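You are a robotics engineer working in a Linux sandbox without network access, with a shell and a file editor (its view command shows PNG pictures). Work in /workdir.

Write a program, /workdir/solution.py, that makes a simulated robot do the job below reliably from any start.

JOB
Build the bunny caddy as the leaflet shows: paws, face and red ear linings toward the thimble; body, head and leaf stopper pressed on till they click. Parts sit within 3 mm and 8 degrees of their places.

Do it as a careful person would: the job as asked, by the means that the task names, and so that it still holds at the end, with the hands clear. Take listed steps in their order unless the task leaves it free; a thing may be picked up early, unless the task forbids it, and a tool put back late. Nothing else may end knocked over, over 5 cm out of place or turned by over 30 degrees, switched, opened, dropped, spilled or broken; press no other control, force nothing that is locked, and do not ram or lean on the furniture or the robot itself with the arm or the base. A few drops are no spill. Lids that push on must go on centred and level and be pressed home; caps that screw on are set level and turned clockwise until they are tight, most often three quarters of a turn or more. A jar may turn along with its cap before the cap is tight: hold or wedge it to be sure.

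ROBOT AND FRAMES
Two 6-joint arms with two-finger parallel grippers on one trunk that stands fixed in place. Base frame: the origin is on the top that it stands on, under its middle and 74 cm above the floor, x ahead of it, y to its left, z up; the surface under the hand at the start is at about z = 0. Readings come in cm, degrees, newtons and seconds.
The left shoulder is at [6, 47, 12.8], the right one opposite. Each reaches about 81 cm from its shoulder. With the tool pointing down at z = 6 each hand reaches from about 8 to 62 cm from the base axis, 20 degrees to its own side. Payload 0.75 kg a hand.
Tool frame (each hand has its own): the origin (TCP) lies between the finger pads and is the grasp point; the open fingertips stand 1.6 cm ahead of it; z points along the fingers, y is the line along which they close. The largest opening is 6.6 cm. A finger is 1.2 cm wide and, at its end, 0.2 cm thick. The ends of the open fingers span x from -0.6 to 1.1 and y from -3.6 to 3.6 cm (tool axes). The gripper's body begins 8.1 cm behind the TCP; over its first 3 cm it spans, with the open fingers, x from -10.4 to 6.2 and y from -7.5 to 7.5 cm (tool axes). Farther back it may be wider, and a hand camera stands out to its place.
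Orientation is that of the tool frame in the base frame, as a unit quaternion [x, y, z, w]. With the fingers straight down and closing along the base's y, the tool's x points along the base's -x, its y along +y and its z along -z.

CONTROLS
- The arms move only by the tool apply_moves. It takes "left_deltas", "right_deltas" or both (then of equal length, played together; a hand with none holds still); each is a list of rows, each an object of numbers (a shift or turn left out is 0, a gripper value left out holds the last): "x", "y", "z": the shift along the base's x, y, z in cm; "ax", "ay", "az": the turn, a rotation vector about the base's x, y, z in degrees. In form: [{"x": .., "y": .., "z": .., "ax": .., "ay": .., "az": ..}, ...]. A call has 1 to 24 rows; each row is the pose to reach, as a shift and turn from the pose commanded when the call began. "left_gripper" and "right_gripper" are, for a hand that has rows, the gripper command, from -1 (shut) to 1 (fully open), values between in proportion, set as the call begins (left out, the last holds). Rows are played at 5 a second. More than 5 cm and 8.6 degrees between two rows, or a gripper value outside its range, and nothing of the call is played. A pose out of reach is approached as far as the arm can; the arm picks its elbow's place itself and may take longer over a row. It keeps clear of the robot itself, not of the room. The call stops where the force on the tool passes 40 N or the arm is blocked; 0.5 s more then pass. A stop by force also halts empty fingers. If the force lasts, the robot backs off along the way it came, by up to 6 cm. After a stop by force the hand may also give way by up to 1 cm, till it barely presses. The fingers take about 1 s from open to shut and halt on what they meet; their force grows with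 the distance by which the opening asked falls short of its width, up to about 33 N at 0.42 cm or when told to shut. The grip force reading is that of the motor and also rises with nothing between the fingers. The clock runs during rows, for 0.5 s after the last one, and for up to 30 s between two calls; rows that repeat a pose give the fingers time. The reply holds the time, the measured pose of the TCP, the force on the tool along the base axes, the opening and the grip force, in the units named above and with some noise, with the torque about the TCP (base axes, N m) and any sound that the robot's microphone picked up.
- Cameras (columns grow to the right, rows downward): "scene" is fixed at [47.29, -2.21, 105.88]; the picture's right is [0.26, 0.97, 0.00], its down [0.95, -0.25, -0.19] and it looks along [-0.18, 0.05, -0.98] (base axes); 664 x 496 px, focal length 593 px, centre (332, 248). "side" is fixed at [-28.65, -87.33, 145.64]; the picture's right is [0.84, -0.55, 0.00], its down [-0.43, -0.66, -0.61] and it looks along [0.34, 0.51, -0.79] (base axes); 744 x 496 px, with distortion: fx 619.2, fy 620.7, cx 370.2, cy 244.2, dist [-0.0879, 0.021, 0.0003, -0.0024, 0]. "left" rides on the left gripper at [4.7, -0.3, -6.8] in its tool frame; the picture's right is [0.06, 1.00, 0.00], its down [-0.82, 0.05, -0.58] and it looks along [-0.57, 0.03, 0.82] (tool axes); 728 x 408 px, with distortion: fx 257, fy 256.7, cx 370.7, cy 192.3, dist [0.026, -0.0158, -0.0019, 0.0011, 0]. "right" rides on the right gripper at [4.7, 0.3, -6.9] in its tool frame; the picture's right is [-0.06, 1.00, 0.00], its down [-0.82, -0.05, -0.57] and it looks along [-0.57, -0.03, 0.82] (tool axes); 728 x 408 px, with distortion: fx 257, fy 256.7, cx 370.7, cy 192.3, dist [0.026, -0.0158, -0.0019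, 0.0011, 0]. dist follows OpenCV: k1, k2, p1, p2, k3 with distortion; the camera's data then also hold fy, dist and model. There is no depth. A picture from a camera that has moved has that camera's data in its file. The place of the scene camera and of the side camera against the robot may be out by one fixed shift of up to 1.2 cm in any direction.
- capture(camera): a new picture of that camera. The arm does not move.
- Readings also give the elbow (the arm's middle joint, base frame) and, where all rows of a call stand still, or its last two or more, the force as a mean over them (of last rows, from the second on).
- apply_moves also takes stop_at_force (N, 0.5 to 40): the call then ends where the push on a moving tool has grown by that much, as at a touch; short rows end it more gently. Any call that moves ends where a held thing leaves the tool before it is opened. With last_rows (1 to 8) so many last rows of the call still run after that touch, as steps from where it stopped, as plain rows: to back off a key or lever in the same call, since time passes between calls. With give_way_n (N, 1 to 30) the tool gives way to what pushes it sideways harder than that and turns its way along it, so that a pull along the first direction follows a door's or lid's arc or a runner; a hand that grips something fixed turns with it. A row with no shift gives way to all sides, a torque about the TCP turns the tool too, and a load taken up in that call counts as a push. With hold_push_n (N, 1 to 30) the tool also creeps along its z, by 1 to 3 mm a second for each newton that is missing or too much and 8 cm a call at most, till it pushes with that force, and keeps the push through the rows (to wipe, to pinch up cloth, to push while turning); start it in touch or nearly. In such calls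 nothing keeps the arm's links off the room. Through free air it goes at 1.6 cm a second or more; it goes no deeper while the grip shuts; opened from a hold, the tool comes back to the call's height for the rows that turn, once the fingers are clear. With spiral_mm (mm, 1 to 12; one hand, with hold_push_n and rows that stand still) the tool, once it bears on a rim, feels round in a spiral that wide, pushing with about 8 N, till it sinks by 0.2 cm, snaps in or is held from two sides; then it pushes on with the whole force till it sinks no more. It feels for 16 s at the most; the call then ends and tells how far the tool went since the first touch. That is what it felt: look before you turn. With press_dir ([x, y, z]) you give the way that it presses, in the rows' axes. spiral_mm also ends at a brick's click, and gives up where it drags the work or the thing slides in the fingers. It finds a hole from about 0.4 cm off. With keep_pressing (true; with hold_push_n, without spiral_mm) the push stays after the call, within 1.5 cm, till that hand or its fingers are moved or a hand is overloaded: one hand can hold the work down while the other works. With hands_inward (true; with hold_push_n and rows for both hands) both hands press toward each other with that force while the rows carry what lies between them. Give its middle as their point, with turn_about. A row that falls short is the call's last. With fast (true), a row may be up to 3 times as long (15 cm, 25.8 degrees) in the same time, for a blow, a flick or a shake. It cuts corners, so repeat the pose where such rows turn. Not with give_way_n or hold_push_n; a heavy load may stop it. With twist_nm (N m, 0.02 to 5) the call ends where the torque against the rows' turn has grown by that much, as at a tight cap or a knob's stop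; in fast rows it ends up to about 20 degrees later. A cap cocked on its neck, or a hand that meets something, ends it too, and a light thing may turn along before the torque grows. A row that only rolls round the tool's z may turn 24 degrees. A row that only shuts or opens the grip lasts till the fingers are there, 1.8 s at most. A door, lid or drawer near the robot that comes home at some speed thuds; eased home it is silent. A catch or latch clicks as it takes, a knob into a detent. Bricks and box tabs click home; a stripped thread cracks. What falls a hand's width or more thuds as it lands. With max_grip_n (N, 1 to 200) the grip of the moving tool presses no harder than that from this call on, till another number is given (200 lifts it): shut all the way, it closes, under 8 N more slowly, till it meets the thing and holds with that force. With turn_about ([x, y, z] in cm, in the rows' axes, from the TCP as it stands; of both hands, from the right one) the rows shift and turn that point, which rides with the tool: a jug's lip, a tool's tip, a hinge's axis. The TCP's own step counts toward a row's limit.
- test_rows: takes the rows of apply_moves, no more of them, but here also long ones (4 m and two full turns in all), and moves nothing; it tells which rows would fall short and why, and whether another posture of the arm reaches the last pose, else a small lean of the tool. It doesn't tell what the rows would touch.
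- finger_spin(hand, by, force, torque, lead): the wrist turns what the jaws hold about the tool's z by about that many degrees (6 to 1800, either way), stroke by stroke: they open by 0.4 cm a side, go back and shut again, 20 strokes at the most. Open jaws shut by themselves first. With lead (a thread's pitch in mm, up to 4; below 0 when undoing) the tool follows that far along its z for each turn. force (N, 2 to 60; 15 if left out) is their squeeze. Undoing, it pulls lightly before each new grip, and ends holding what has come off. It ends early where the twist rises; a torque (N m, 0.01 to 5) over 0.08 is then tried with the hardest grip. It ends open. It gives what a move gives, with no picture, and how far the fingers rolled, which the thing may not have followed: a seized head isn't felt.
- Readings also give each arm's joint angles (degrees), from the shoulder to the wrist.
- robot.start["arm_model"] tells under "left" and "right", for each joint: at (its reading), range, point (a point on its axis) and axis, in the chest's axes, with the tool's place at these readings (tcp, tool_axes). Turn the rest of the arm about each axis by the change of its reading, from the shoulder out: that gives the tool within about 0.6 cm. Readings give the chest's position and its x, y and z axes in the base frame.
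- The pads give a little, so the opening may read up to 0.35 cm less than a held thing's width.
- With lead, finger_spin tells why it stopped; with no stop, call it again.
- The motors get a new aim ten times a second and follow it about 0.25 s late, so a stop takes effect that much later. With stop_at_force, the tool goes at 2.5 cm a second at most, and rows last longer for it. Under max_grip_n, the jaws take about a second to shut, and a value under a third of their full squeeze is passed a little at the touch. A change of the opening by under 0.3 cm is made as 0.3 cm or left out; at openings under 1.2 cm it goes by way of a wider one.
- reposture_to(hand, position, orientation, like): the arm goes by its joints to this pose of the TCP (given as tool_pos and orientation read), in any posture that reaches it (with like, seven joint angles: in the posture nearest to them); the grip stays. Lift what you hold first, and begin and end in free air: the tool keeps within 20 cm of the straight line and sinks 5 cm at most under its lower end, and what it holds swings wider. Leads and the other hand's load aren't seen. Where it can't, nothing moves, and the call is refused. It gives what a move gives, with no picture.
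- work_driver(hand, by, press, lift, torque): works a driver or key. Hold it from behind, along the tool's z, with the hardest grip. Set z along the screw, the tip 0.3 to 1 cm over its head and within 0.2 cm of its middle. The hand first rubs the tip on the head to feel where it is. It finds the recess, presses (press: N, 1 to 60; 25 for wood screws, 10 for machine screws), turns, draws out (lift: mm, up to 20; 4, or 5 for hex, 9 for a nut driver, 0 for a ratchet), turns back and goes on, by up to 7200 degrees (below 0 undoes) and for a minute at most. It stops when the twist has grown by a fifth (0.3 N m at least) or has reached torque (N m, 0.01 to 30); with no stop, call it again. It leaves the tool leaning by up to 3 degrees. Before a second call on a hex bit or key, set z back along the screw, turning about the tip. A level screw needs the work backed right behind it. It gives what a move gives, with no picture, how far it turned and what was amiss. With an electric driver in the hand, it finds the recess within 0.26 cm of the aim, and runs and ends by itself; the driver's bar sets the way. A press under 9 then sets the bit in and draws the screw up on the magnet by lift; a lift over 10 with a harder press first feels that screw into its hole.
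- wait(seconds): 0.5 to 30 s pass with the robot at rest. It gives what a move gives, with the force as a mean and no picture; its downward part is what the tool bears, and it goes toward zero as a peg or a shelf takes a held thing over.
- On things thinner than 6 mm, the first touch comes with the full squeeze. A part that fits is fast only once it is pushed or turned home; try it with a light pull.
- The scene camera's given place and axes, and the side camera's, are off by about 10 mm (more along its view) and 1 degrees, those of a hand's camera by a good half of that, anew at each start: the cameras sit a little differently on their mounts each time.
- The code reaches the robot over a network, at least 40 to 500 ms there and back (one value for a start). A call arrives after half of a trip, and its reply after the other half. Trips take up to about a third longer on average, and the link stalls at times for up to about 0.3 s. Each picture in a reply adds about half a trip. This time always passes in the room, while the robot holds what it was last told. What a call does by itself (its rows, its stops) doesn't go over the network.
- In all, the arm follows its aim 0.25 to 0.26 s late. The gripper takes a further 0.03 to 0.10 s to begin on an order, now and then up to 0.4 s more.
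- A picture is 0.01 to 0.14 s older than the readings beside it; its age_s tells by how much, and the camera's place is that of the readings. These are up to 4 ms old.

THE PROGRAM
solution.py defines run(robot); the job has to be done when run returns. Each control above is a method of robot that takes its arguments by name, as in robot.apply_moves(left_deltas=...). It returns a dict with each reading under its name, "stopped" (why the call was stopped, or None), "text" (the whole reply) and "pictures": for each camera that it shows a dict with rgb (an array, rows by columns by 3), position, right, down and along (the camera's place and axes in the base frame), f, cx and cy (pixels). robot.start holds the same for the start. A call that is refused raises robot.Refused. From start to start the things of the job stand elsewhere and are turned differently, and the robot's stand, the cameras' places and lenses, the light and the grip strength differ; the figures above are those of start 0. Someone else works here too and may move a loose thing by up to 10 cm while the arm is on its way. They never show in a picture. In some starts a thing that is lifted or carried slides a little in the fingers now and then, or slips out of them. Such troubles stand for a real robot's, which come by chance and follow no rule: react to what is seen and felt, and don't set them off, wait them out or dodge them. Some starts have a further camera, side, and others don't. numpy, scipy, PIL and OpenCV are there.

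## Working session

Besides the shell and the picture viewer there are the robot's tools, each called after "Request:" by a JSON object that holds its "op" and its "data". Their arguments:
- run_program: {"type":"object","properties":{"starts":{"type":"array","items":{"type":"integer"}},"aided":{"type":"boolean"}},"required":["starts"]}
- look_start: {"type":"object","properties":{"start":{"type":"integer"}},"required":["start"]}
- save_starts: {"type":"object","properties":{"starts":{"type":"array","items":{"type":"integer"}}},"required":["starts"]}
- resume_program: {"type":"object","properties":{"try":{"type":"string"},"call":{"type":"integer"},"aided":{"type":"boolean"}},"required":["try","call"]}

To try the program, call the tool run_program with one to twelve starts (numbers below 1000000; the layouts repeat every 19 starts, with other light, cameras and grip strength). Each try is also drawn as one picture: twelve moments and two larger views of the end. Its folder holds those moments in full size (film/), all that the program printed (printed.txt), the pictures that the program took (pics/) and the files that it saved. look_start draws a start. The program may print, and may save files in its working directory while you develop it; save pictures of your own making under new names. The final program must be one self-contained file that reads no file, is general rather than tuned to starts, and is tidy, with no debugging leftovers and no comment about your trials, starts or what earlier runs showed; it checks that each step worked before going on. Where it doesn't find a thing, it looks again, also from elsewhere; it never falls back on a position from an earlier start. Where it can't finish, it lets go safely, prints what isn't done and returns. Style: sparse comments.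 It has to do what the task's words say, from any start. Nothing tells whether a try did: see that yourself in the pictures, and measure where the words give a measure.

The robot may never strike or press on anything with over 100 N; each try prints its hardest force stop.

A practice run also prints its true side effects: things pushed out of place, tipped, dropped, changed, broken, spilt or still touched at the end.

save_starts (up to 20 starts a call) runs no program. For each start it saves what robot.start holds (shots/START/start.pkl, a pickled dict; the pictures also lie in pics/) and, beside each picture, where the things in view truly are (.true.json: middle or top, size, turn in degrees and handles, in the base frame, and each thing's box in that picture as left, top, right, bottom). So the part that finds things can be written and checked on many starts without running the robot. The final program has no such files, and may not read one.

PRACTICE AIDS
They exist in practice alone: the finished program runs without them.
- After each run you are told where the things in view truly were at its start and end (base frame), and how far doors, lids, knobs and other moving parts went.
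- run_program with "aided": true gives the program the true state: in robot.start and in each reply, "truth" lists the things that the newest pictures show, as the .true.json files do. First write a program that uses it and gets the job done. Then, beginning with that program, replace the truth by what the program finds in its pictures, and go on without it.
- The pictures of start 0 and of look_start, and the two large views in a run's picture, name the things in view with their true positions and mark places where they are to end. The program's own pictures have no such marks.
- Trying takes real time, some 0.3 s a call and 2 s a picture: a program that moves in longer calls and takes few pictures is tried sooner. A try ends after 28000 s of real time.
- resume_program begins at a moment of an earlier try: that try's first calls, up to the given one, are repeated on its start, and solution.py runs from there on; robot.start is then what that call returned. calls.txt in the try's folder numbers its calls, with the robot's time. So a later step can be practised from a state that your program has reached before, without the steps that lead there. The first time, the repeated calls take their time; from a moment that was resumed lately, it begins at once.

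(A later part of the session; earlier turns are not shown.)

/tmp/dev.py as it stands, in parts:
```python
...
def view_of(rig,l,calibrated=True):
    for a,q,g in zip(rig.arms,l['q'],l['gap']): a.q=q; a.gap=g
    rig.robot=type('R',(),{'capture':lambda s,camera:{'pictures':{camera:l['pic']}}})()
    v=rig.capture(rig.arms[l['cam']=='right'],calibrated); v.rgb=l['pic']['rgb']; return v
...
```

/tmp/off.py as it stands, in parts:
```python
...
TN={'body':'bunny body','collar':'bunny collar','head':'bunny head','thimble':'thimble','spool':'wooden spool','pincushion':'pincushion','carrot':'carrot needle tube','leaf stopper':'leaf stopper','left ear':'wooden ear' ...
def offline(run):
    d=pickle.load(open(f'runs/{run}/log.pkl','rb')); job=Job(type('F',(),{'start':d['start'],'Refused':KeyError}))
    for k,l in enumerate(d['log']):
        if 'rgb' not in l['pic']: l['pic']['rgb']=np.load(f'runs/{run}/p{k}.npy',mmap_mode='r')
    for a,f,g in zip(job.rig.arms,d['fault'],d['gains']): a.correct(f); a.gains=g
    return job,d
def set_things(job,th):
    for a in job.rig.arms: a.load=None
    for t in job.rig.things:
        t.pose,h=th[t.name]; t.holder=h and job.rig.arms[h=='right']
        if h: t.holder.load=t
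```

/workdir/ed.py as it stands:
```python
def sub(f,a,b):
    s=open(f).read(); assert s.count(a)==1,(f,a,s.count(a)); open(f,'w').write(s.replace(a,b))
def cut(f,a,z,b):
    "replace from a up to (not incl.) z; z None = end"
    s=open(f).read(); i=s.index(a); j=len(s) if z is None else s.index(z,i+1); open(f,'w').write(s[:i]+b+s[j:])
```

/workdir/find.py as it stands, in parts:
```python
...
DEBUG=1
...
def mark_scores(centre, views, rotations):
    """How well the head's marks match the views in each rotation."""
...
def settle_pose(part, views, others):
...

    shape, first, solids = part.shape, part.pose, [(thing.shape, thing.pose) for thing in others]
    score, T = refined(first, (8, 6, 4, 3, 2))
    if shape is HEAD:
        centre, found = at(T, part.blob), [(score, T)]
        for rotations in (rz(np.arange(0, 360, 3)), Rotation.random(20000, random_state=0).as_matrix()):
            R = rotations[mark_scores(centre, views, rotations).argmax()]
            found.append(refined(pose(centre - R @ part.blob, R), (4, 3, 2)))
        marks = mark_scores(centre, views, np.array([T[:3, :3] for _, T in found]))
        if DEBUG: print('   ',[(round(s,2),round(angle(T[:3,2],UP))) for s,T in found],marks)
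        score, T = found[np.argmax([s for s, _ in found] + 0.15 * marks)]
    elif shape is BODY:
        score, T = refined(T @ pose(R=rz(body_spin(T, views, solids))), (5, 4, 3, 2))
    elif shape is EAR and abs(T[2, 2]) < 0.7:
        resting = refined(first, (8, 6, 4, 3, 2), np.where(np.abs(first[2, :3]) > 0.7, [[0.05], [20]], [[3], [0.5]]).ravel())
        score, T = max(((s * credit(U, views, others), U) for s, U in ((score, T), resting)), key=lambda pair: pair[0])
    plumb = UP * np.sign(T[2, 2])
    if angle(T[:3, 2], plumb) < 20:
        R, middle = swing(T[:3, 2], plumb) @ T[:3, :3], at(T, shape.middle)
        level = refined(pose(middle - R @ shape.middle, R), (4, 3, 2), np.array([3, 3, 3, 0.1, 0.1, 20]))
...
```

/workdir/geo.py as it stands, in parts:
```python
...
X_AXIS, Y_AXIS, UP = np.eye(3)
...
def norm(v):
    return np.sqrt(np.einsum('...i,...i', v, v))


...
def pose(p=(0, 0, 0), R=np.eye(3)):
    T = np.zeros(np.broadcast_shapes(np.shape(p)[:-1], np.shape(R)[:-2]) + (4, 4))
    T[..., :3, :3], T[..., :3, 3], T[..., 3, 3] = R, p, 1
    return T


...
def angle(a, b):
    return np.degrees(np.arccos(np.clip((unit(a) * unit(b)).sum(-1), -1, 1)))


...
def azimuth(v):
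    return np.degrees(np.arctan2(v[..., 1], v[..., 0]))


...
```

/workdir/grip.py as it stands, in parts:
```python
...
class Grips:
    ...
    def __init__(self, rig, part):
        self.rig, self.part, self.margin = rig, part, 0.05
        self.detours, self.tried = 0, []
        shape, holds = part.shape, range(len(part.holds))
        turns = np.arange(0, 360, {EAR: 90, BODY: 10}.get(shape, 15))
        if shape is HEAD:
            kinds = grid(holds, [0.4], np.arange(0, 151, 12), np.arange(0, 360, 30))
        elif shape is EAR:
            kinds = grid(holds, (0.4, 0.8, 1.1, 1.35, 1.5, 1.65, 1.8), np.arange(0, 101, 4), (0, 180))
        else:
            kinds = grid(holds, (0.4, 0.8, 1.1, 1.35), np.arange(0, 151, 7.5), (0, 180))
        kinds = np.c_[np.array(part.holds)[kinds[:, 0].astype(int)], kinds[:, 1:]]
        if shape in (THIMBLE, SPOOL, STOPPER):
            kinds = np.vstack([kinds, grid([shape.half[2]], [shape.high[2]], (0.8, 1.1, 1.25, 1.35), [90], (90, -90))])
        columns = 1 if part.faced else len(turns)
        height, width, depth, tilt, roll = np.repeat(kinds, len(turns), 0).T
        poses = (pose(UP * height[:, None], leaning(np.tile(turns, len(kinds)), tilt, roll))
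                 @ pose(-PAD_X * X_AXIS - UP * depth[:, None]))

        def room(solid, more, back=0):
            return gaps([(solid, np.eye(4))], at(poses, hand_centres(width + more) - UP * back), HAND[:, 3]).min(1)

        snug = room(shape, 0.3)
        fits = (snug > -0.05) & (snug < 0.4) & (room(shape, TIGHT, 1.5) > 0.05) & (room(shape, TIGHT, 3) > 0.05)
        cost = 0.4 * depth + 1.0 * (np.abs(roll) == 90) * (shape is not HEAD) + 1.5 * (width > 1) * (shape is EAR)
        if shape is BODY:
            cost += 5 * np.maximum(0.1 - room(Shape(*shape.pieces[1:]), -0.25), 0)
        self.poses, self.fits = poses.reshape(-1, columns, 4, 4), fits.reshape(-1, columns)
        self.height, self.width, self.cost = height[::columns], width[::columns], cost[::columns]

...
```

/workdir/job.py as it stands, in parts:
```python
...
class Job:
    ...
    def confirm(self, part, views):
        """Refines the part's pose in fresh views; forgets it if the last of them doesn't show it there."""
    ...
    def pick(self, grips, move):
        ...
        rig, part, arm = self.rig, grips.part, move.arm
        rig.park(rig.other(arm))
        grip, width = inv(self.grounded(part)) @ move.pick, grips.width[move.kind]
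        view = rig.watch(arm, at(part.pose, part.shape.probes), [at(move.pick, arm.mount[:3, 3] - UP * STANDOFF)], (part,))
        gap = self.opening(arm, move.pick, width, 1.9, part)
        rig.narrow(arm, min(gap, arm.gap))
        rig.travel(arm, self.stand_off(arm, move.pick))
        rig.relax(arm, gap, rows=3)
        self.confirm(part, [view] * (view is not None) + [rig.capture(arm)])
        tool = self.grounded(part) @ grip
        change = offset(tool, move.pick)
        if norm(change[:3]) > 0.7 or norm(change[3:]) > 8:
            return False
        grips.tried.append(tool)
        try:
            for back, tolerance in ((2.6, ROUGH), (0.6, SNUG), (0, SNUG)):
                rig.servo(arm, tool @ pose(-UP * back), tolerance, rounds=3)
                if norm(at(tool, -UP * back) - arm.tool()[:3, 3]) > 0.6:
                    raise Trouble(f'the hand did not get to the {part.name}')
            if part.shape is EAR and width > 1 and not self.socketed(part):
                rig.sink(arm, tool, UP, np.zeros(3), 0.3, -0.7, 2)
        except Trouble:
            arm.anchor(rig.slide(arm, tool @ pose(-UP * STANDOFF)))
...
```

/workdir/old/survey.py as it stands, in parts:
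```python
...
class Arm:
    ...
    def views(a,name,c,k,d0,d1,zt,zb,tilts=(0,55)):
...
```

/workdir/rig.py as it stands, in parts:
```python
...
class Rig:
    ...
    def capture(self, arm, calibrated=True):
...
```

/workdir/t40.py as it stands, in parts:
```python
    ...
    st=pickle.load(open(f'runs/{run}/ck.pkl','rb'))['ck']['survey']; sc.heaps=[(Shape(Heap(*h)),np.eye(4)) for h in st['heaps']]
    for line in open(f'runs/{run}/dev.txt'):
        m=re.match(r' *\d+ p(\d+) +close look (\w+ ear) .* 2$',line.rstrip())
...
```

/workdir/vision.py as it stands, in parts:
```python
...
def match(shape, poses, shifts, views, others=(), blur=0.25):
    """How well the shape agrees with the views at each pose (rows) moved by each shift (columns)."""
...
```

```bash
cd /workdir && cat vision.py parts.py
```

```text
from parts import *


# ---------------------------------------------------------------- pictures

# Log red/green and blue/green of each paint, and their spread in strength and in hue.
PAINTS = {TABLE: (0.09, -0.17, 0.035, 0.03), CREAM: (0.09, -0.175, 0.04, 0.03), MINT: (-0.2, -0.14, 0.04, 0.03),
          WOOD: (0.18, -0.31, 0.065, 0.035), BLUE: (-0.19, 0.17, 0.07, 0.035), WHITE: (0.02, -0.04, 0.05, 0.04),
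          PINK: (0.38, 0.055, 0.06, 0.04), ROSE: (0.59, 0.12, 0.09, 0.05), RED: (0.6, 0.1, 0.15, 0.06),
          PURPLE: (0.33, 0.44, 0.12, 0.05), GOLD: (0.28, -1.0, 0.25, 0.09), BRASS: (0.26, -0.87, 0.24, 0.09),
          ORANGE: (0.57, -0.72, 0.15, 0.07), GREEN: (-0.46, -0.42, 0.1, 0.05), BROWN: (0.3, -0.2, 0.07, 0.04),
          FELT: (-0.04, 0.05, 0.04, 0.03)}
CHROMA = np.array([PAINTS.get(paint, (9, 9, 1, 1)) for paint in range(FELT + 1)], 'f4')
HUE = unit(CHROMA[:, :2]).astype('f4')


def likeness(F, paint):
    """How well the colours F (log brightness and chroma) pass for that paint, from 0 to 1."""
    c, hue = CHROMA[paint], HUE[paint]
    u, v = F[..., 1] - c[..., 0], F[..., 2] - c[..., 1]
    d = ((u * hue[..., 0] + v * hue[..., 1]) / c[..., 2]) ** 2 + ((v * hue[..., 0] - u * hue[..., 1]) / c[..., 3]) ** 2
    return 1 / (1 + (d / 6) ** 2)


def contrast(A, B):
    return np.sqrt((A[..., 0] - B[..., 0]) ** 2 + 6 * ((A[..., 1] - B[..., 1]) ** 2 + (A[..., 2] - B[..., 2]) ** 2))


def agreement(A, B, inner, outer):
    """How well the colours on the two sides of an edge match the paints expected there."""
    darker = np.clip((A[..., 0] - B[..., 0] - 0.15) / 0.25, 0, 1)
    unlike = 1 - np.where(np.isin(inner, (CREAM, WOOD, WHITE)), 0, 0.7) * likeness(B, inner)
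    other = np.where(outer == DARK, darker, np.where(outer == NONE, unlike, 0.25 + 0.75 * likeness(B, outer)))
    return likeness(A, inner) * other


class View:
    """A hand camera's picture, with the camera's pose and the robot's own bulk at that moment."""

    def __init__(self, picture, T, gains=1, tools=None, robot=()):
        self.pose = self.reckoned = T
        self.tools = tools
        self.f = np.array([picture['f'], picture.get('fy', picture['f'])])
        self.centre = np.array([picture['cx'], picture['cy']]) - 0.5
        self.dist = np.array(picture.get('dist', np.zeros(5)), float)
        self.size = np.array(picture['rgb'].shape[1::-1])
        r, g, b = cv2.split(cv2.GaussianBlur(picture['rgb'] * np.float32(gains), (0, 0), 0.7) + np.float32(8))
        self.image = cv2.merge([np.log((r + g + b) / 3), np.log(r / g), np.log(b / g)])
        cells = self.size // 4
        depth = cast_all(robot, self.eye, self.rays(grid(*map(np.arange, cells)) * 4 + 1.5))[0]
        self.blocked = cv2.erode(np.minimum(depth, 1e3).reshape(cells).T.astype('f4'), np.ones((3, 3), 'u1'))

    @property
    def eye(self):
        return self.pose[:3, 3]

    def block_dark(self):
        """Takes all large dark patches for the robot."""
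        dark = cv2.resize(self.image[..., 0], self.blocked.shape[::-1], interpolation=cv2.INTER_AREA) < np.log(75)
        dark = cv2.morphologyEx(dark.astype('u1'), cv2.MORPH_OPEN, np.ones((4, 4), 'u1'))
        self.blocked[cv2.dilate(dark, np.ones((5, 5), 'u1')) > 0] = 0

    def pixels(self, X):
        C = (X - self.eye) @ self.pose[:3, :3]
        x, y = (np.clip(C[..., i] / np.maximum(C[..., 2], 1e-3), -1.7, 1.7) for i in (0, 1))
        r = x * x + y * y
        k1, k2, p1, p2, k3 = self.dist
        g = 1 + r * (k1 + r * (k2 + r * k3))
        return np.stack([x * g + 2 * p1 * x * y + p2 * (r + 2 * x * x),
                         y * g + p1 * (r + 2 * y * y) + 2 * p2 * x * y], -1) * self.f + self.centre

    def rays(self, uv):
        K = np.array([[self.f[0], 0, self.centre[0]], [0, self.f[1], self.centre[1]], [0, 0, 1]])
        flat = cv2.undistortPoints(np.asarray(uv, float).reshape(-1, 1, 2), K, self.dist).reshape(-1, 2)
        return unit(np.c_[flat, np.ones(len(flat))]) @ self.pose[:3, :3].T

    def shows(self, X, uv=None):
        uv = self.pixels(X) if uv is None else uv
        inside = ((uv > 4) & (uv < self.size - 5)).all(-1) & ((X - self.eye) @ self.pose[:3, 2] > 1)
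        cell = (np.where(inside[..., None], uv, 0) // 4).astype(int)
        return inside & (self.blocked[cell[..., 1], cell[..., 0]] > norm(X - self.eye))

    def colours(self, uv):
        flat = uv.reshape(-1, 2).astype('f4')
        padded = np.pad(flat, ((0, 1024 - len(flat) % 1024), (0, 0))).reshape(-1, 1024, 2)
        F = cv2.remap(self.image, padded, None, cv2.INTER_LINEAR, borderMode=cv2.BORDER_REPLICATE)
        return F.reshape(-1, 3)[:len(flat)].reshape(*uv.shape[:-1], 3)


def white_balance(view):
    """Gains that give the commonest colour on the table's plane the table's own."""
    X = grid(np.arange(0, 45, 0.5), np.arange(-45, 45, 0.5), [0])
    F = view.colours(view.pixels(X[view.shows(X)]))
    chroma = F[F[:, 0] > np.log(90), 1:] - CHROMA[TABLE, :2]
    cast = np.zeros(2)
    for width in (0.2, 0.12, 0.06, 0.04):
        near = norm(chroma - cast) < width
        if near.any():
            cast = np.median(chroma[near], 0)
    return np.exp(-1.05 * np.array([cast[0], 0, cast[1]]))


class Edges:
    """The edges of a shape that a view should show: points, pixels, normals and the paints beside them."""

    def __init__(self, view, shape, T, others=(), most=None):
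        eye = view.eye
        P, ways = shape.lines(at(inv(T), eye))
        self.index = np.flatnonzero(np.isfinite(P[:, 0]))
        X = at(T, P[self.index])
        shown = view.shows(X)
        self.index, X = self.index[shown], X[shown]
        ways, depth, D = unit(ways[self.index] @ T[:3, :3].T), norm(X - eye), unit(X - eye)
        aside = unit(np.cross(D, ways))
        rays = unit(np.vstack([D - aside * 1.3 / view.f[0], D + aside * 1.3 / view.f[0]]))
        (ta, tb), (pa, pb), (na, nb) = (np.split(a, 2) for a in cast_all([(shape, T), *others], eye, rays))
        with np.errstate(invalid='ignore'):
            step = np.abs(ta - tb) > 0.8
            keep = np.abs(np.minimum(ta, tb) - depth) < np.maximum(0.9, 0.2 * np.sqrt(depth))
        keep &= np.maximum(ta, tb) > depth - 0.25
        keep &= (pa != pb) | step | ((na * nb).sum(1) < 0.6)
        swap = (pa <= DARK) | ((pb > DARK) & (tb < ta))
        keep &= np.where(swap, pb, pa) > DARK
        keep = np.flatnonzero(keep)
        if most and len(keep) > most:
            keep = keep[np.linspace(0, len(keep) - 1, most).astype(int)]
        self.index, self.points, self.depth = self.index[keep], X[keep], depth[keep]
        self.inner, self.outer = np.where(swap, pb, pa)[keep], np.where(swap, pa, pb)[keep]
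        self.crease = ((pa == pb) & ~step)[keep]
        self.pixels = view.pixels(self.points)
        along = view.pixels(self.points + 0.01 * ways[keep]) - self.pixels
        out = view.pixels(self.points + 0.01 * np.where(swap[:, None], -aside, aside)[keep]) - self.pixels
        normal = unit(along[:, ::-1] * [-1, 1])
        self.normal = normal * np.sign((out * normal).sum(1))[:, None]

    def seek(self, view, reach):
        """How far along its normal each edge is found, and how surely."""
        s = np.arange(-reach - 2.5, reach + 2.6, 0.5)
        line = self.pixels[:, None] + s[:, None] * self.normal[:, None]
        along = 1.2 * self.normal[:, None, ::-1] * [-1, 1]
        F = (view.colours(line - along) + view.colours(line) + view.colours(line + along)) / 3
        match = agreement(F[:, :-10], F[:, 10:], self.inner[:, None], self.outer[:, None])
        strength = np.clip((contrast(F[:, 3:-7], F[:, 7:-3]) - 0.03) / 0.1, 0, 1)
        linear = np.exp(F[..., :1]) * np.concatenate([np.ones_like(F[..., :1]), F[..., 1:]], -1)
        slope = contrast(linear[:, 3:-5], linear[:, 5:-3])
        before, here, after = slope[:, :-2], slope[:, 1:-1], slope[:, 2:]
        sure = match * strength * ((here >= before) & (here >= after))
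        s = s[5:-5]
        i, n = (sure * here ** 0.3 * np.exp(-0.6 * (s / reach) ** 2)).argmax(1), np.arange(len(F))
        a, b, c = before[n, i], here[n, i], after[n, i]
        return s[i] + np.clip(0.25 * (a - c) / np.minimum(a - 2 * b + c, -1e-6), -0.25, 0.25), sure[n, i]


class Fit:
    """Moves things, and with sway the cameras too, till their edges lie on those in the views.

    give maps each thing to how far it may shift (cm) and turn (degrees) along its own axes, or along the
    tool's while it is held. score tells what share of a thing's edges was found, count how many there were.
    """

    def __init__(self, give, views, others=(), reaches=(5, 3, 2), sway=(0.04, 0.12)):
        things = list(give)
        first = {thing: thing.pose for thing in things}
        axes = [np.kron(np.eye(2), t.pose[:3, :3].T if t.holder else np.eye(3)) / give[t] for t in things]
        stiffness = block_diag(*(A @ A.T for A in axes), *[np.diag(np.repeat(sway, 3) ** -2.0)] * len(views))
        for reach in reaches:
            blocks = [block for k, view in enumerate(views)
                      for block in self.measure(things, len(things) + k, view, others, reach)]
            pull = stiffness @ np.concatenate(
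                [offset(self.about(t, inv(t.pose) @ first[t]), np.eye(4)) for t in things]
                + [offset(view.reckoned, view.pose) for view in views])
            step = np.zeros(len(pull))
            for k in range(4):
                H, g = stiffness.copy(), pull.copy()
                for _, columns, J, found, sure, worth in blocks:
                    width = max(0.7, reach / (1.5 + k))
                    w = 2 * sure * worth / (1 + ((found - J @ step[columns]) / width) ** 2) ** 2
                    H[np.ix_(columns, columns)] += J.T @ (J * w[:, None])
                    g[columns] += J.T @ (w * found)
                step = np.linalg.solve(H, g)
            moves = step.reshape(-1, 6)
            for thing, move in zip(things, moves):
                thing.pose = thing.pose @ self.about(thing, nudged(np.eye(4), move), -1)
            for view, move in zip(views, moves[len(things):]):
                view.pose = nudged(view.pose, move)
        hits, self.count = dict.fromkeys(things, 0.0), dict.fromkeys(things, 0.0)
        for thing, columns, J, found, sure, worth in blocks:
            hits[thing] += (worth * sure * np.exp(-0.5 * (found - J @ step[columns]) ** 2)).sum()
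            self.count[thing] += worth.sum()
        self.score = {thing: hits[thing] / (self.count[thing] + 3) for thing in things}

    @staticmethod
    def about(thing, T, sign=1):
        middle = pose(sign * thing.shape.middle)
        return inv(middle) @ T @ middle

    @staticmethod
    def measure(things, slot, view, others, reach):
        solids = [(thing.shape, thing.placed(view.tools)) for thing in (*things, *others)]
        for k, thing in enumerate(things):
            shape, T = solids[k]
            edges = Edges(view, shape, T, solids[:k] + solids[k + 1:])
            if len(edges.points) < 4:
                continue
            X = edges.points
            rate = np.stack([((view.pixels(X + 1e-3 * a) - edges.pixels) * edges.normal).sum(1) * 1e3
                             for a in np.eye(3)], 1)
            J = np.c_[rate @ T[:3, :3], np.radians(np.cross(X - at(T, shape.middle), rate)) @ T[:3, :3],
                      -rate, -np.radians(np.cross(X - view.eye, rate))]
            worth = np.minimum(1, 15 / edges.depth) * np.where(edges.crease, 0.4, 1)
            yield (thing, np.r_[6 * k:6 * k + 6, 6 * slot:6 * slot + 6], J, *edges.seek(view, reach), worth)


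def match(shape, poses, shifts, views, others=(), blur=0.25):
    """How well the shape agrees with the views at each pose (rows) moved by each shift (columns)."""
    total, count = np.zeros((len(poses), len(shifts))), np.full((len(poses), 1), 10.0)
    for i, T in enumerate(poses):
        middle = at(T, shape.middle)
        for view in views:
            edges = Edges(view, shape, T, others, most=90)
            if len(edges.points) < 4:
                continue
            uv = edges.pixels + (view.pixels(middle + shifts) - view.pixels(middle))[:, None]
            aside = edges.normal * np.maximum(1.5, blur * view.f[0] / edges.depth)[:, None]
            A, B = view.colours(uv - aside), view.colours(uv + aside)
            worth = np.where(edges.crease, 0.3, 1)
            total[i] += (agreement(A, B, edges.inner, edges.outer) * np.clip(contrast(A, B) / 0.2, 0, 1)) @ worth
            count[i] += worth.sum()
    return total / count
from geo import *


# ---------------------------------------------------------------- the kit
# Each part has its origin under its middle and faces its -y.

DECK, BOARD_TOP = 2.3, 0.8
BODY_PEG, THIMBLE_PEG, SPOOL_PEG, CARROT_HOLE, RECESS = (0, 1.8), (1.2, -4.2), (7.4, 2.2), (7.2, -3.6), (-7.2, -1.2)
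SLOT_X = 1.13
UPRIGHT, ABOUT = pose(R=rx(90)), pose(R=rz(180))


def peg(centre, radius, top):
    return Lathe([(radius, DECK, WOOD), (radius, top, WOOD), (0, top, WOOD)], centre, gap=0.15)


def pit(centre, radius, top, bottom, paint):
    return Lathe([(radius, top, paint), (radius, bottom, paint), (0, bottom, paint)], centre, gap=0.15)


def mirrored(half):
    return half + [(-x, z) for x, z in half[::-1]]


def board(length, width, top):
    return Shape(Slab(oblong(24, 22), 0, BOARD_TOP - 0.05, WOOD, gap=0.8),
                 Slab(oblong(23, 21), BOARD_TOP - 0.04, BOARD_TOP, FELT, gap=0.8),
                 Slab(oblong(length, width, 0, 7), BOARD_TOP, top, BROWN, gap=0.4))


BASE = Shape(Slab(rounded(21.6, 13.2, 2.6), 0, DECK, MINT, holes=[(*CARROT_HOLE, 0.83), (*RECESS, 2.26)]),
             peg(BODY_PEG, 0.59, 4), peg(THIMBLE_PEG, 0.59, 3.8), peg(SPOOL_PEG, 0.39, 7.25),
             pit(CARROT_HOLE, 0.83, DECK, 0.7, DARK), pit(RECESS, 2.26, DECK, 1.65, MINT))
BODY = Shape(Lathe([(0, 1.9, DARK), (0.65, 1.9, DARK), (0.65, 0, CREAM), (2.29, 0, CREAM), (2.64, 0.6, BLUE),
                    (2.72, 1.8, BLUE), (2.69, 2.6, BLUE), (2.57, 3.4, BLUE), (2.35, 4.3, CREAM), (1.81, 5.58, CREAM),
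                    (1.3, 6.2, CREAM), (0.49, 6.2, WOOD), (0.49, 8.3, WOOD), (0, 8.3, WOOD)]),
             Ball((0, 2.9, 1.3), 0.89, WHITE), *(Ball((x, -2.15, 4.2), 0.64, CREAM) for x in (-1.1, 1.1)))
COLLAR = Shape(Lathe([(0.6, 0, PINK), (2.27, 0, PINK), (2.27, 0.9, PINK), (0.6, 0.9, DARK), (0.6, 0, DARK)]))
HEAD = Shape(Ball((0, 0, 2.2), 2.6, CREAM, [(x, 0.49, 0.33) for x in (-SLOT_X, SLOT_X)], floor=0),
             Lathe([(0, 0, DARK), (0.53, 0, CREAM), (1.39, 0, CREAM)]), Ball((0, -2.55, 2.2), 0.27, PINK),
             *(Ball((x, -2.2, 2.95), 0.22, DARK) for x in (-0.98, 0.98)),
             *(Ball((x, -2.33, 1.75), 0.36, WHITE) for x in (-0.45, 0.45)))
EAR = Shape(Slab(mirrored([(0.5, 1.4), (0.86, 2.8), (1.02, 4.2), (0.96, 5.5), (0.58, 6.6), (0.2, 7.1)]),
                 -0.3, 0.3, CREAM, UPRIGHT, gap=0.15),
            Slab(mirrored([(0.47, 0), (0.47, 1.45)]), -0.3, 0.3, CREAM, UPRIGHT, gap=0.15),
            Slab(mirrored([(0.35, 2.15), (0.57, 3.1), (0.68, 4.3), (0.63, 5.4), (0.39, 6.3), (0.12, 6.7)]),
                 0.3, 0.31, RED, UPRIGHT, gap=0.15))
THIMBLE = Shape(Lathe([(0, 2, GOLD), (0.65, 2, GOLD), (0.8, 0, BRASS), (0.98, 0, BRASS), (0.98, 0.22, BRASS),
                       (0.88, 0.32, BRASS), (0.77, 1.92, GOLD), (0.55, 2.13, GOLD), (0, 2.2, GOLD)], gap=0.12))
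SPOOL = Shape(Lathe([(0.5, 0, WOOD), (1.7, 0, WOOD), (1.7, 0.32, WOOD), (1.62, 0.32, PURPLE), (1.62, 3.88, WOOD),
                     (1.7, 3.88, WOOD), (1.7, 4.2, WOOD), (0.5, 4.2, DARK), (0.5, 0, DARK)]))
CUSHION = Shape(Lathe([(0, 0, WOOD), (2.2, 0, WOOD), (2.2, 2.08, WOOD), (0, 2.08, WOOD)]),
                Ball((0, 0, 2.3), (2.17, 2.17, 1.68), ROSE, floor=2.0))
CARROT = Shape(Lathe([(0, 0, ORANGE), (0.6, 0, ORANGE), (0.77, 0.2, ORANGE), (0.78, 1.75, ORANGE),
                      (1.01, 3.2, ORANGE), (1.16, 4.2, ORANGE), (1.245, 5.15, ORANGE), (1.22, 6, ORANGE),
                      (1.05, 6.4, ORANGE), (0.5, 6.4, DARK), (0.5, 3, DARK), (0, 3, DARK)], gap=0.15))
STOPPER = Shape(Lathe([(0, 0, GREEN), (0.49, 0, GREEN), (0.49, 0.9, GREEN), (0.72, 0.9, GREEN), (0.7, 1.8, GREEN),
                       (0.86, 2.94, GREEN), (0.645, 3.43, GREEN), (0, 3.43, GREEN)], gap=0.12))
BUNNY_BOARD, NOTIONS_BOARD = board(13, 3, 2.2), board(14, 4, 2.4)
LEAFLET = Shape(Slab(oblong(42, 30, 0, 15), -0.04, 0, WHITE, pose(R=rx(62)), gap=1.0),
                Hull([(x, y, z) for x in (-20.5, 20.5) for y, z in ((0.5, 0), (14.3, 26), (19.3, 0))]))
POLE = Shape(Lathe([(5, 0, NONE), (5, 14, NONE), (3, 15, NONE), (3, 70, NONE), (0, 70, NONE)], gap=2))
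PEDESTAL = Shape(Lathe([(10.5, 0, NONE), (10.5, 1, NONE), (7.5, 1, NONE), (7.5, 16, NONE), (0, 16, NONE)], gap=2))


class Thing:
    """A shape at a pose; while an arm holds it, the pose is in that arm's tool frame."""

    def __init__(self, name, shape, T=None):
        self.name, self.shape, self.pose, self.holder = name, shape, T, None

    def placed(self, tools):
        return self.pose if self.holder is None else tools[self.holder] @ self.pose


def rests(*tilts, rolls=(0,), step=20):
    """Rotations for these tilts of a part's axis, all the way round."""
    return [rz(a) @ ry(tilt) @ rz(roll) for tilt in tilts for roll in rolls
            for a in (range(0, 360, step) if tilt % 180 else [0])]


class Part(Thing):
    """A loose part.

    paint shows most at the height blob, rests are the ways it may lie, and holds the heights and widths at
    which it is gripped. It ends at seat in the frame of the thing it goes on, after sliding in by depth.
    """

    def __init__(self, name, shape, paint, blob, rests, holds, on, seat, depth, lean=0, faced=False, clicks=False):
        super().__init__(name, shape)
        self.paint, self.blob, self.rests, self.holds = paint, UP * blob, rests, holds
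        self.on, self.seat, self.depth, self.faced, self.clicks = on, pose(seat, ry(lean)), depth, faced, clicks
        self.clicked, self.presses, self.last = False, 0, None

    @property
    def goal(self):
        """Its pose when seated; the head makes up for half of what the body is turned."""
        turned = azimuth((inv(self.on.goal) @ self.on.pose)[:3, 0]) if self.shape is HEAD else 0
        return self.on.pose @ self.seat @ pose(R=rz(-turned / 2))

    def misfit(self):
        """How it sits against its seat: cm aside, cm high, degrees of tilt and of turn."""
        T = inv(self.goal) @ self.pose
        return np.array([norm(T[:2, 3]), T[2, 3], angle(T[:3, 2], UP), abs(azimuth(T[:3, 0])) * self.faced])

    def engaged(self):
        aside, high, tilt, _ = self.misfit()
        return aside < 0.6 and high < self.depth and tilt < 25

    def in_place(self):
        loose = self.clicks and not self.clicked
        limits = (0.45, 0.3, 12, 9) if self.shape is EAR else (0.35, 0.7, 7, 4) if loose else (0.35, 0.3, 7, 8)
        return (self.misfit() < limits).all()

    def resting(self, spot, R):
        return pose(spot - np.r_[(R @ self.blob)[:2], (self.shape.cloud @ R[2]).min()], R)


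def kit(base):
    """The parts in the leaflet's order."""
    body = Part('body', BODY, BLUE, 2.4, rests(0, rolls=range(0, 360, 30)) + rests(85, 101.5, rolls=(-38, -142), step=15),
                [(1.3, 5.38), (1.9, 5.44), (2.6, 5.4)], base, (*BODY_PEG, DECK), 1.7, faced=True, clicks=True)
    collar = Part('collar', COLLAR, PINK, 0.6, rests(0), [(0.5, 4.54)], body, (0, 0, 6.2), 2.1)
    head = Part('head', HEAD, CREAM, 2.2, rests(0, rolls=range(0, 360, 20)), [(2.2, 5.2)],
                body, (0, 0, 7.1), 1.2, faced=True, clicks=True)
    lying = rests(90, rolls=(90, -90), step=15) + rests(83, 103, rolls=(0, 180), step=15)
    ears = [Part(name, EAR, RED, 4.2, lying, [(4.6, 0.6), (5.6, 0.6), (4.6, 2.04)],
                 head, (0.82 * side, 0, 3.38), 1.25, 15 * side, faced=True) for name, side in (('right ear', 1), ('left ear', -1))]
    thimble = Part('thimble', THIMBLE, GOLD, 1.1, rests(0, 96, 180, step=30), [(1.0, 1.67), (1.4, 1.62)],
                   base, (*THIMBLE_PEG, DECK), 1.5)
    spool = Part('spool', SPOOL, PURPLE, 2.1, rests(0) + rests(90)[:9], [(2.1, 3.3), (2.9, 3.3)],
                 base, (*SPOOL_PEG, DECK), 4.9)
    cushion = Part('pincushion', CUSHION, ROSE, 2.8, rests(0, 90, 135, 180, step=30), [(1.5, 4.4)],
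                   base, (*RECESS, 1.65), 0.65)
    carrot = Part('carrot', CARROT, ORANGE, 3.6, rests(0, 84, 180, step=15), [(4.7, 2.42), (5.4, 2.48)],
                  base, (*CARROT_HOLE, 0.7), 1.6)
    stopper = Part('leaf stopper', STOPPER, GREEN, 2, rests(0, 85, 180), [(2.1, 1.5), (2.6, 1.62)],
                   carrot, (0, 0, 5.5), 0.9, clicks=True)
    return [body, collar, head, *ears, thimble, spool, cushion, carrot, stopper]
```

```bash
cd /workdir && python - <<'E'
from ed import *
sub('find.py','''        if DEBUG: print('   ',[(round(s,2),round(angle(T[:3,2],UP))) for s,T in found],marks)
        score, T = found[np.argmax([s for s, _ in found] + 0.15 * marks)]
''','''        score, T = max(scores), poses[np.argmax(scores + 0.15 * marks)]
''')
sub('find.py','''        marks = mark_scores(centre, views, np.array([T[:3, :3] for _, T in found]))
''','''        scores, poses = map(np.array, zip(*found))
        marks = mark_scores(centre, views, poses[:, :3, :3])
''')
sub('find.py','DEBUG=1\n','')
sub('job.py','''        self.confirm(part, [view] * (view is not None) + [rig.capture(arm)])
''','''        views, grips.views = grips.views[-4:] + [view] * (view is not None) + [rig.capture(arm)], []
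        self.confirm(part, views)
''')
sub('job.py','''norm(change[3:]) > 8:
            return False
''','''norm(change[3:]) > 8:
            grips.views = views
            return False
''')
sub('grip.py','self.detours, self.tried = 0, []','self.detours, self.tried, self.views = 0, [], []')
E
cat > t41.py <<'E'
# offline confirm of a part before each of its picks, with accumulation
from off import *
import re
name=sys.argv[1]
for run in sys.argv[2:]:
    run=run.replace('runs/',''); job,d=offline(run); part=[p for p in job.parts if p.name==name][0]; acc=[]; prev=None; out=[]
    for line in open(f'runs/{run}/dev.txt'):
        m=re.match(rf' *\d+ p(\d+) +pick {name} (\w+)',line)
        if not m: continue
        p=int(m[1]); views=acc[-4:]+[view_of(job.rig,l) for l in d['log'][p-2:p]]; set_things(job,d['log'][p-1]['things'])
        if acc: part.pose=prev
        tr=[t for t in d['log'][p-1]['truth'] or [] if t['name']==TN[name]]
        try: job.confirm(part,views)
        except Trouble as e: out.append('LOST'); acc=[]; continue
        acc=views if m[2]=='False' else []; prev=part.pose
        out.append(f"{angle(part.pose[:3,2],UP):.0f}/{azimuth(part.pose[:3,0]):.0f}"+(f"~{tr[0]['tilt']}/{tr[0]['yaw']:.0f}" if tr else ''))
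    print(run,' '.join(out),flush=True)
E
export OMP_NUM_THREADS=1; ls runs | grep -E "^02[123]" | tr '\n' ' '; python t41.py head $(ls runs | grep -E "^02[123]_start[0-9]+$")
```

```text
021_start0 022_start38 022_start42 022_start47 022_start48 022_start49 022_start50 022_start51 022_start52 022_start53 023_start39 023_start47 023_start49 023_start54 023_start55 023_start56 Traceback (most recent call last):
  File "/workdir/t41.py", line 6, in <module>
    run=run.replace('runs/',''); job,d=offline(run); part=[p for p in job.parts if p.name==name][0]; acc=[]; prev=None; out=[]
                                       ~~~~~~~^^^^^
  File "/workdir/off.py", line 6, in offline
    d=pickle.load(open(f'runs/{run}/log.pkl','rb')); job=Job(type('F',(),{'start':d['start'],'Refused':KeyError}))
                  ~~~~^^^^^^^^^^^^^^^^^^^^^^^^^^^^
FileNotFoundError: [Errno 2] No such file or directory: 'runs/021_start0/log.pkl'
```

```bash
cd /workdir && export OMP_NUM_THREADS=1; ls runs/*/log.pkl | wc -l; df -h /workdir | tail -1; python t41.py head $(ls runs/02[023]*/log.pkl | sed 's/runs.//; s/.log.pkl//')
```

```text
66
/dev/vda        252G   12G   70G  15% /
020_start16 0/-70~0/-70 0/1~0/1
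020_start20 0/151~0/151
020_start24 0/-106~0/-106
020_start25 0/-62~0/-62
020_start26 0/134~0/134
020_start36 63/148~131/-16 130/65~131/-16 130/58~131/-16 126/-116~131/-16 70/-28~70/-28 70/-29~70/-28
020_start40 0/-2~0/-2 0/-1~0/-2 8/-109~8/-109
020_start41 0/-37~0/-37
020_start46 0/-9~0/-9
022_start38 0/-77~0/-77
022_start42 0/146~0/147
022_start47 0/-87~0/-86 0/-86~0/-86
022_start48 0/-89~0/-88
022_start49 
022_start50 0/-161~0/-161 0/-178~0/-178
022_start51 0/108~0/107
022_start52 0/32~0/33
022_start53 0/171~0/171
023_start39 0/151~0/151
023_start47 0/-86~0/-86
023_start49 0/147~0/147 0/147~0/147
023_start54 0/-70~0/-70 0/-134~0/-134
023_start55 130/-65~131/-17 109/-163~94/25 108/-72~94/25 93/26~94/25 93/27~94/25 93/26~94/25 93/26~94/25 93/26~94/25 94/26~94/25 88/33~94/25 93/25~94/25 93/26~94/25
023_start56 0/35~0/36 137/-77~131/-37 131/-62~131/-37 130/-60~131/-37 69/52~70/50 70/49~70/50
```

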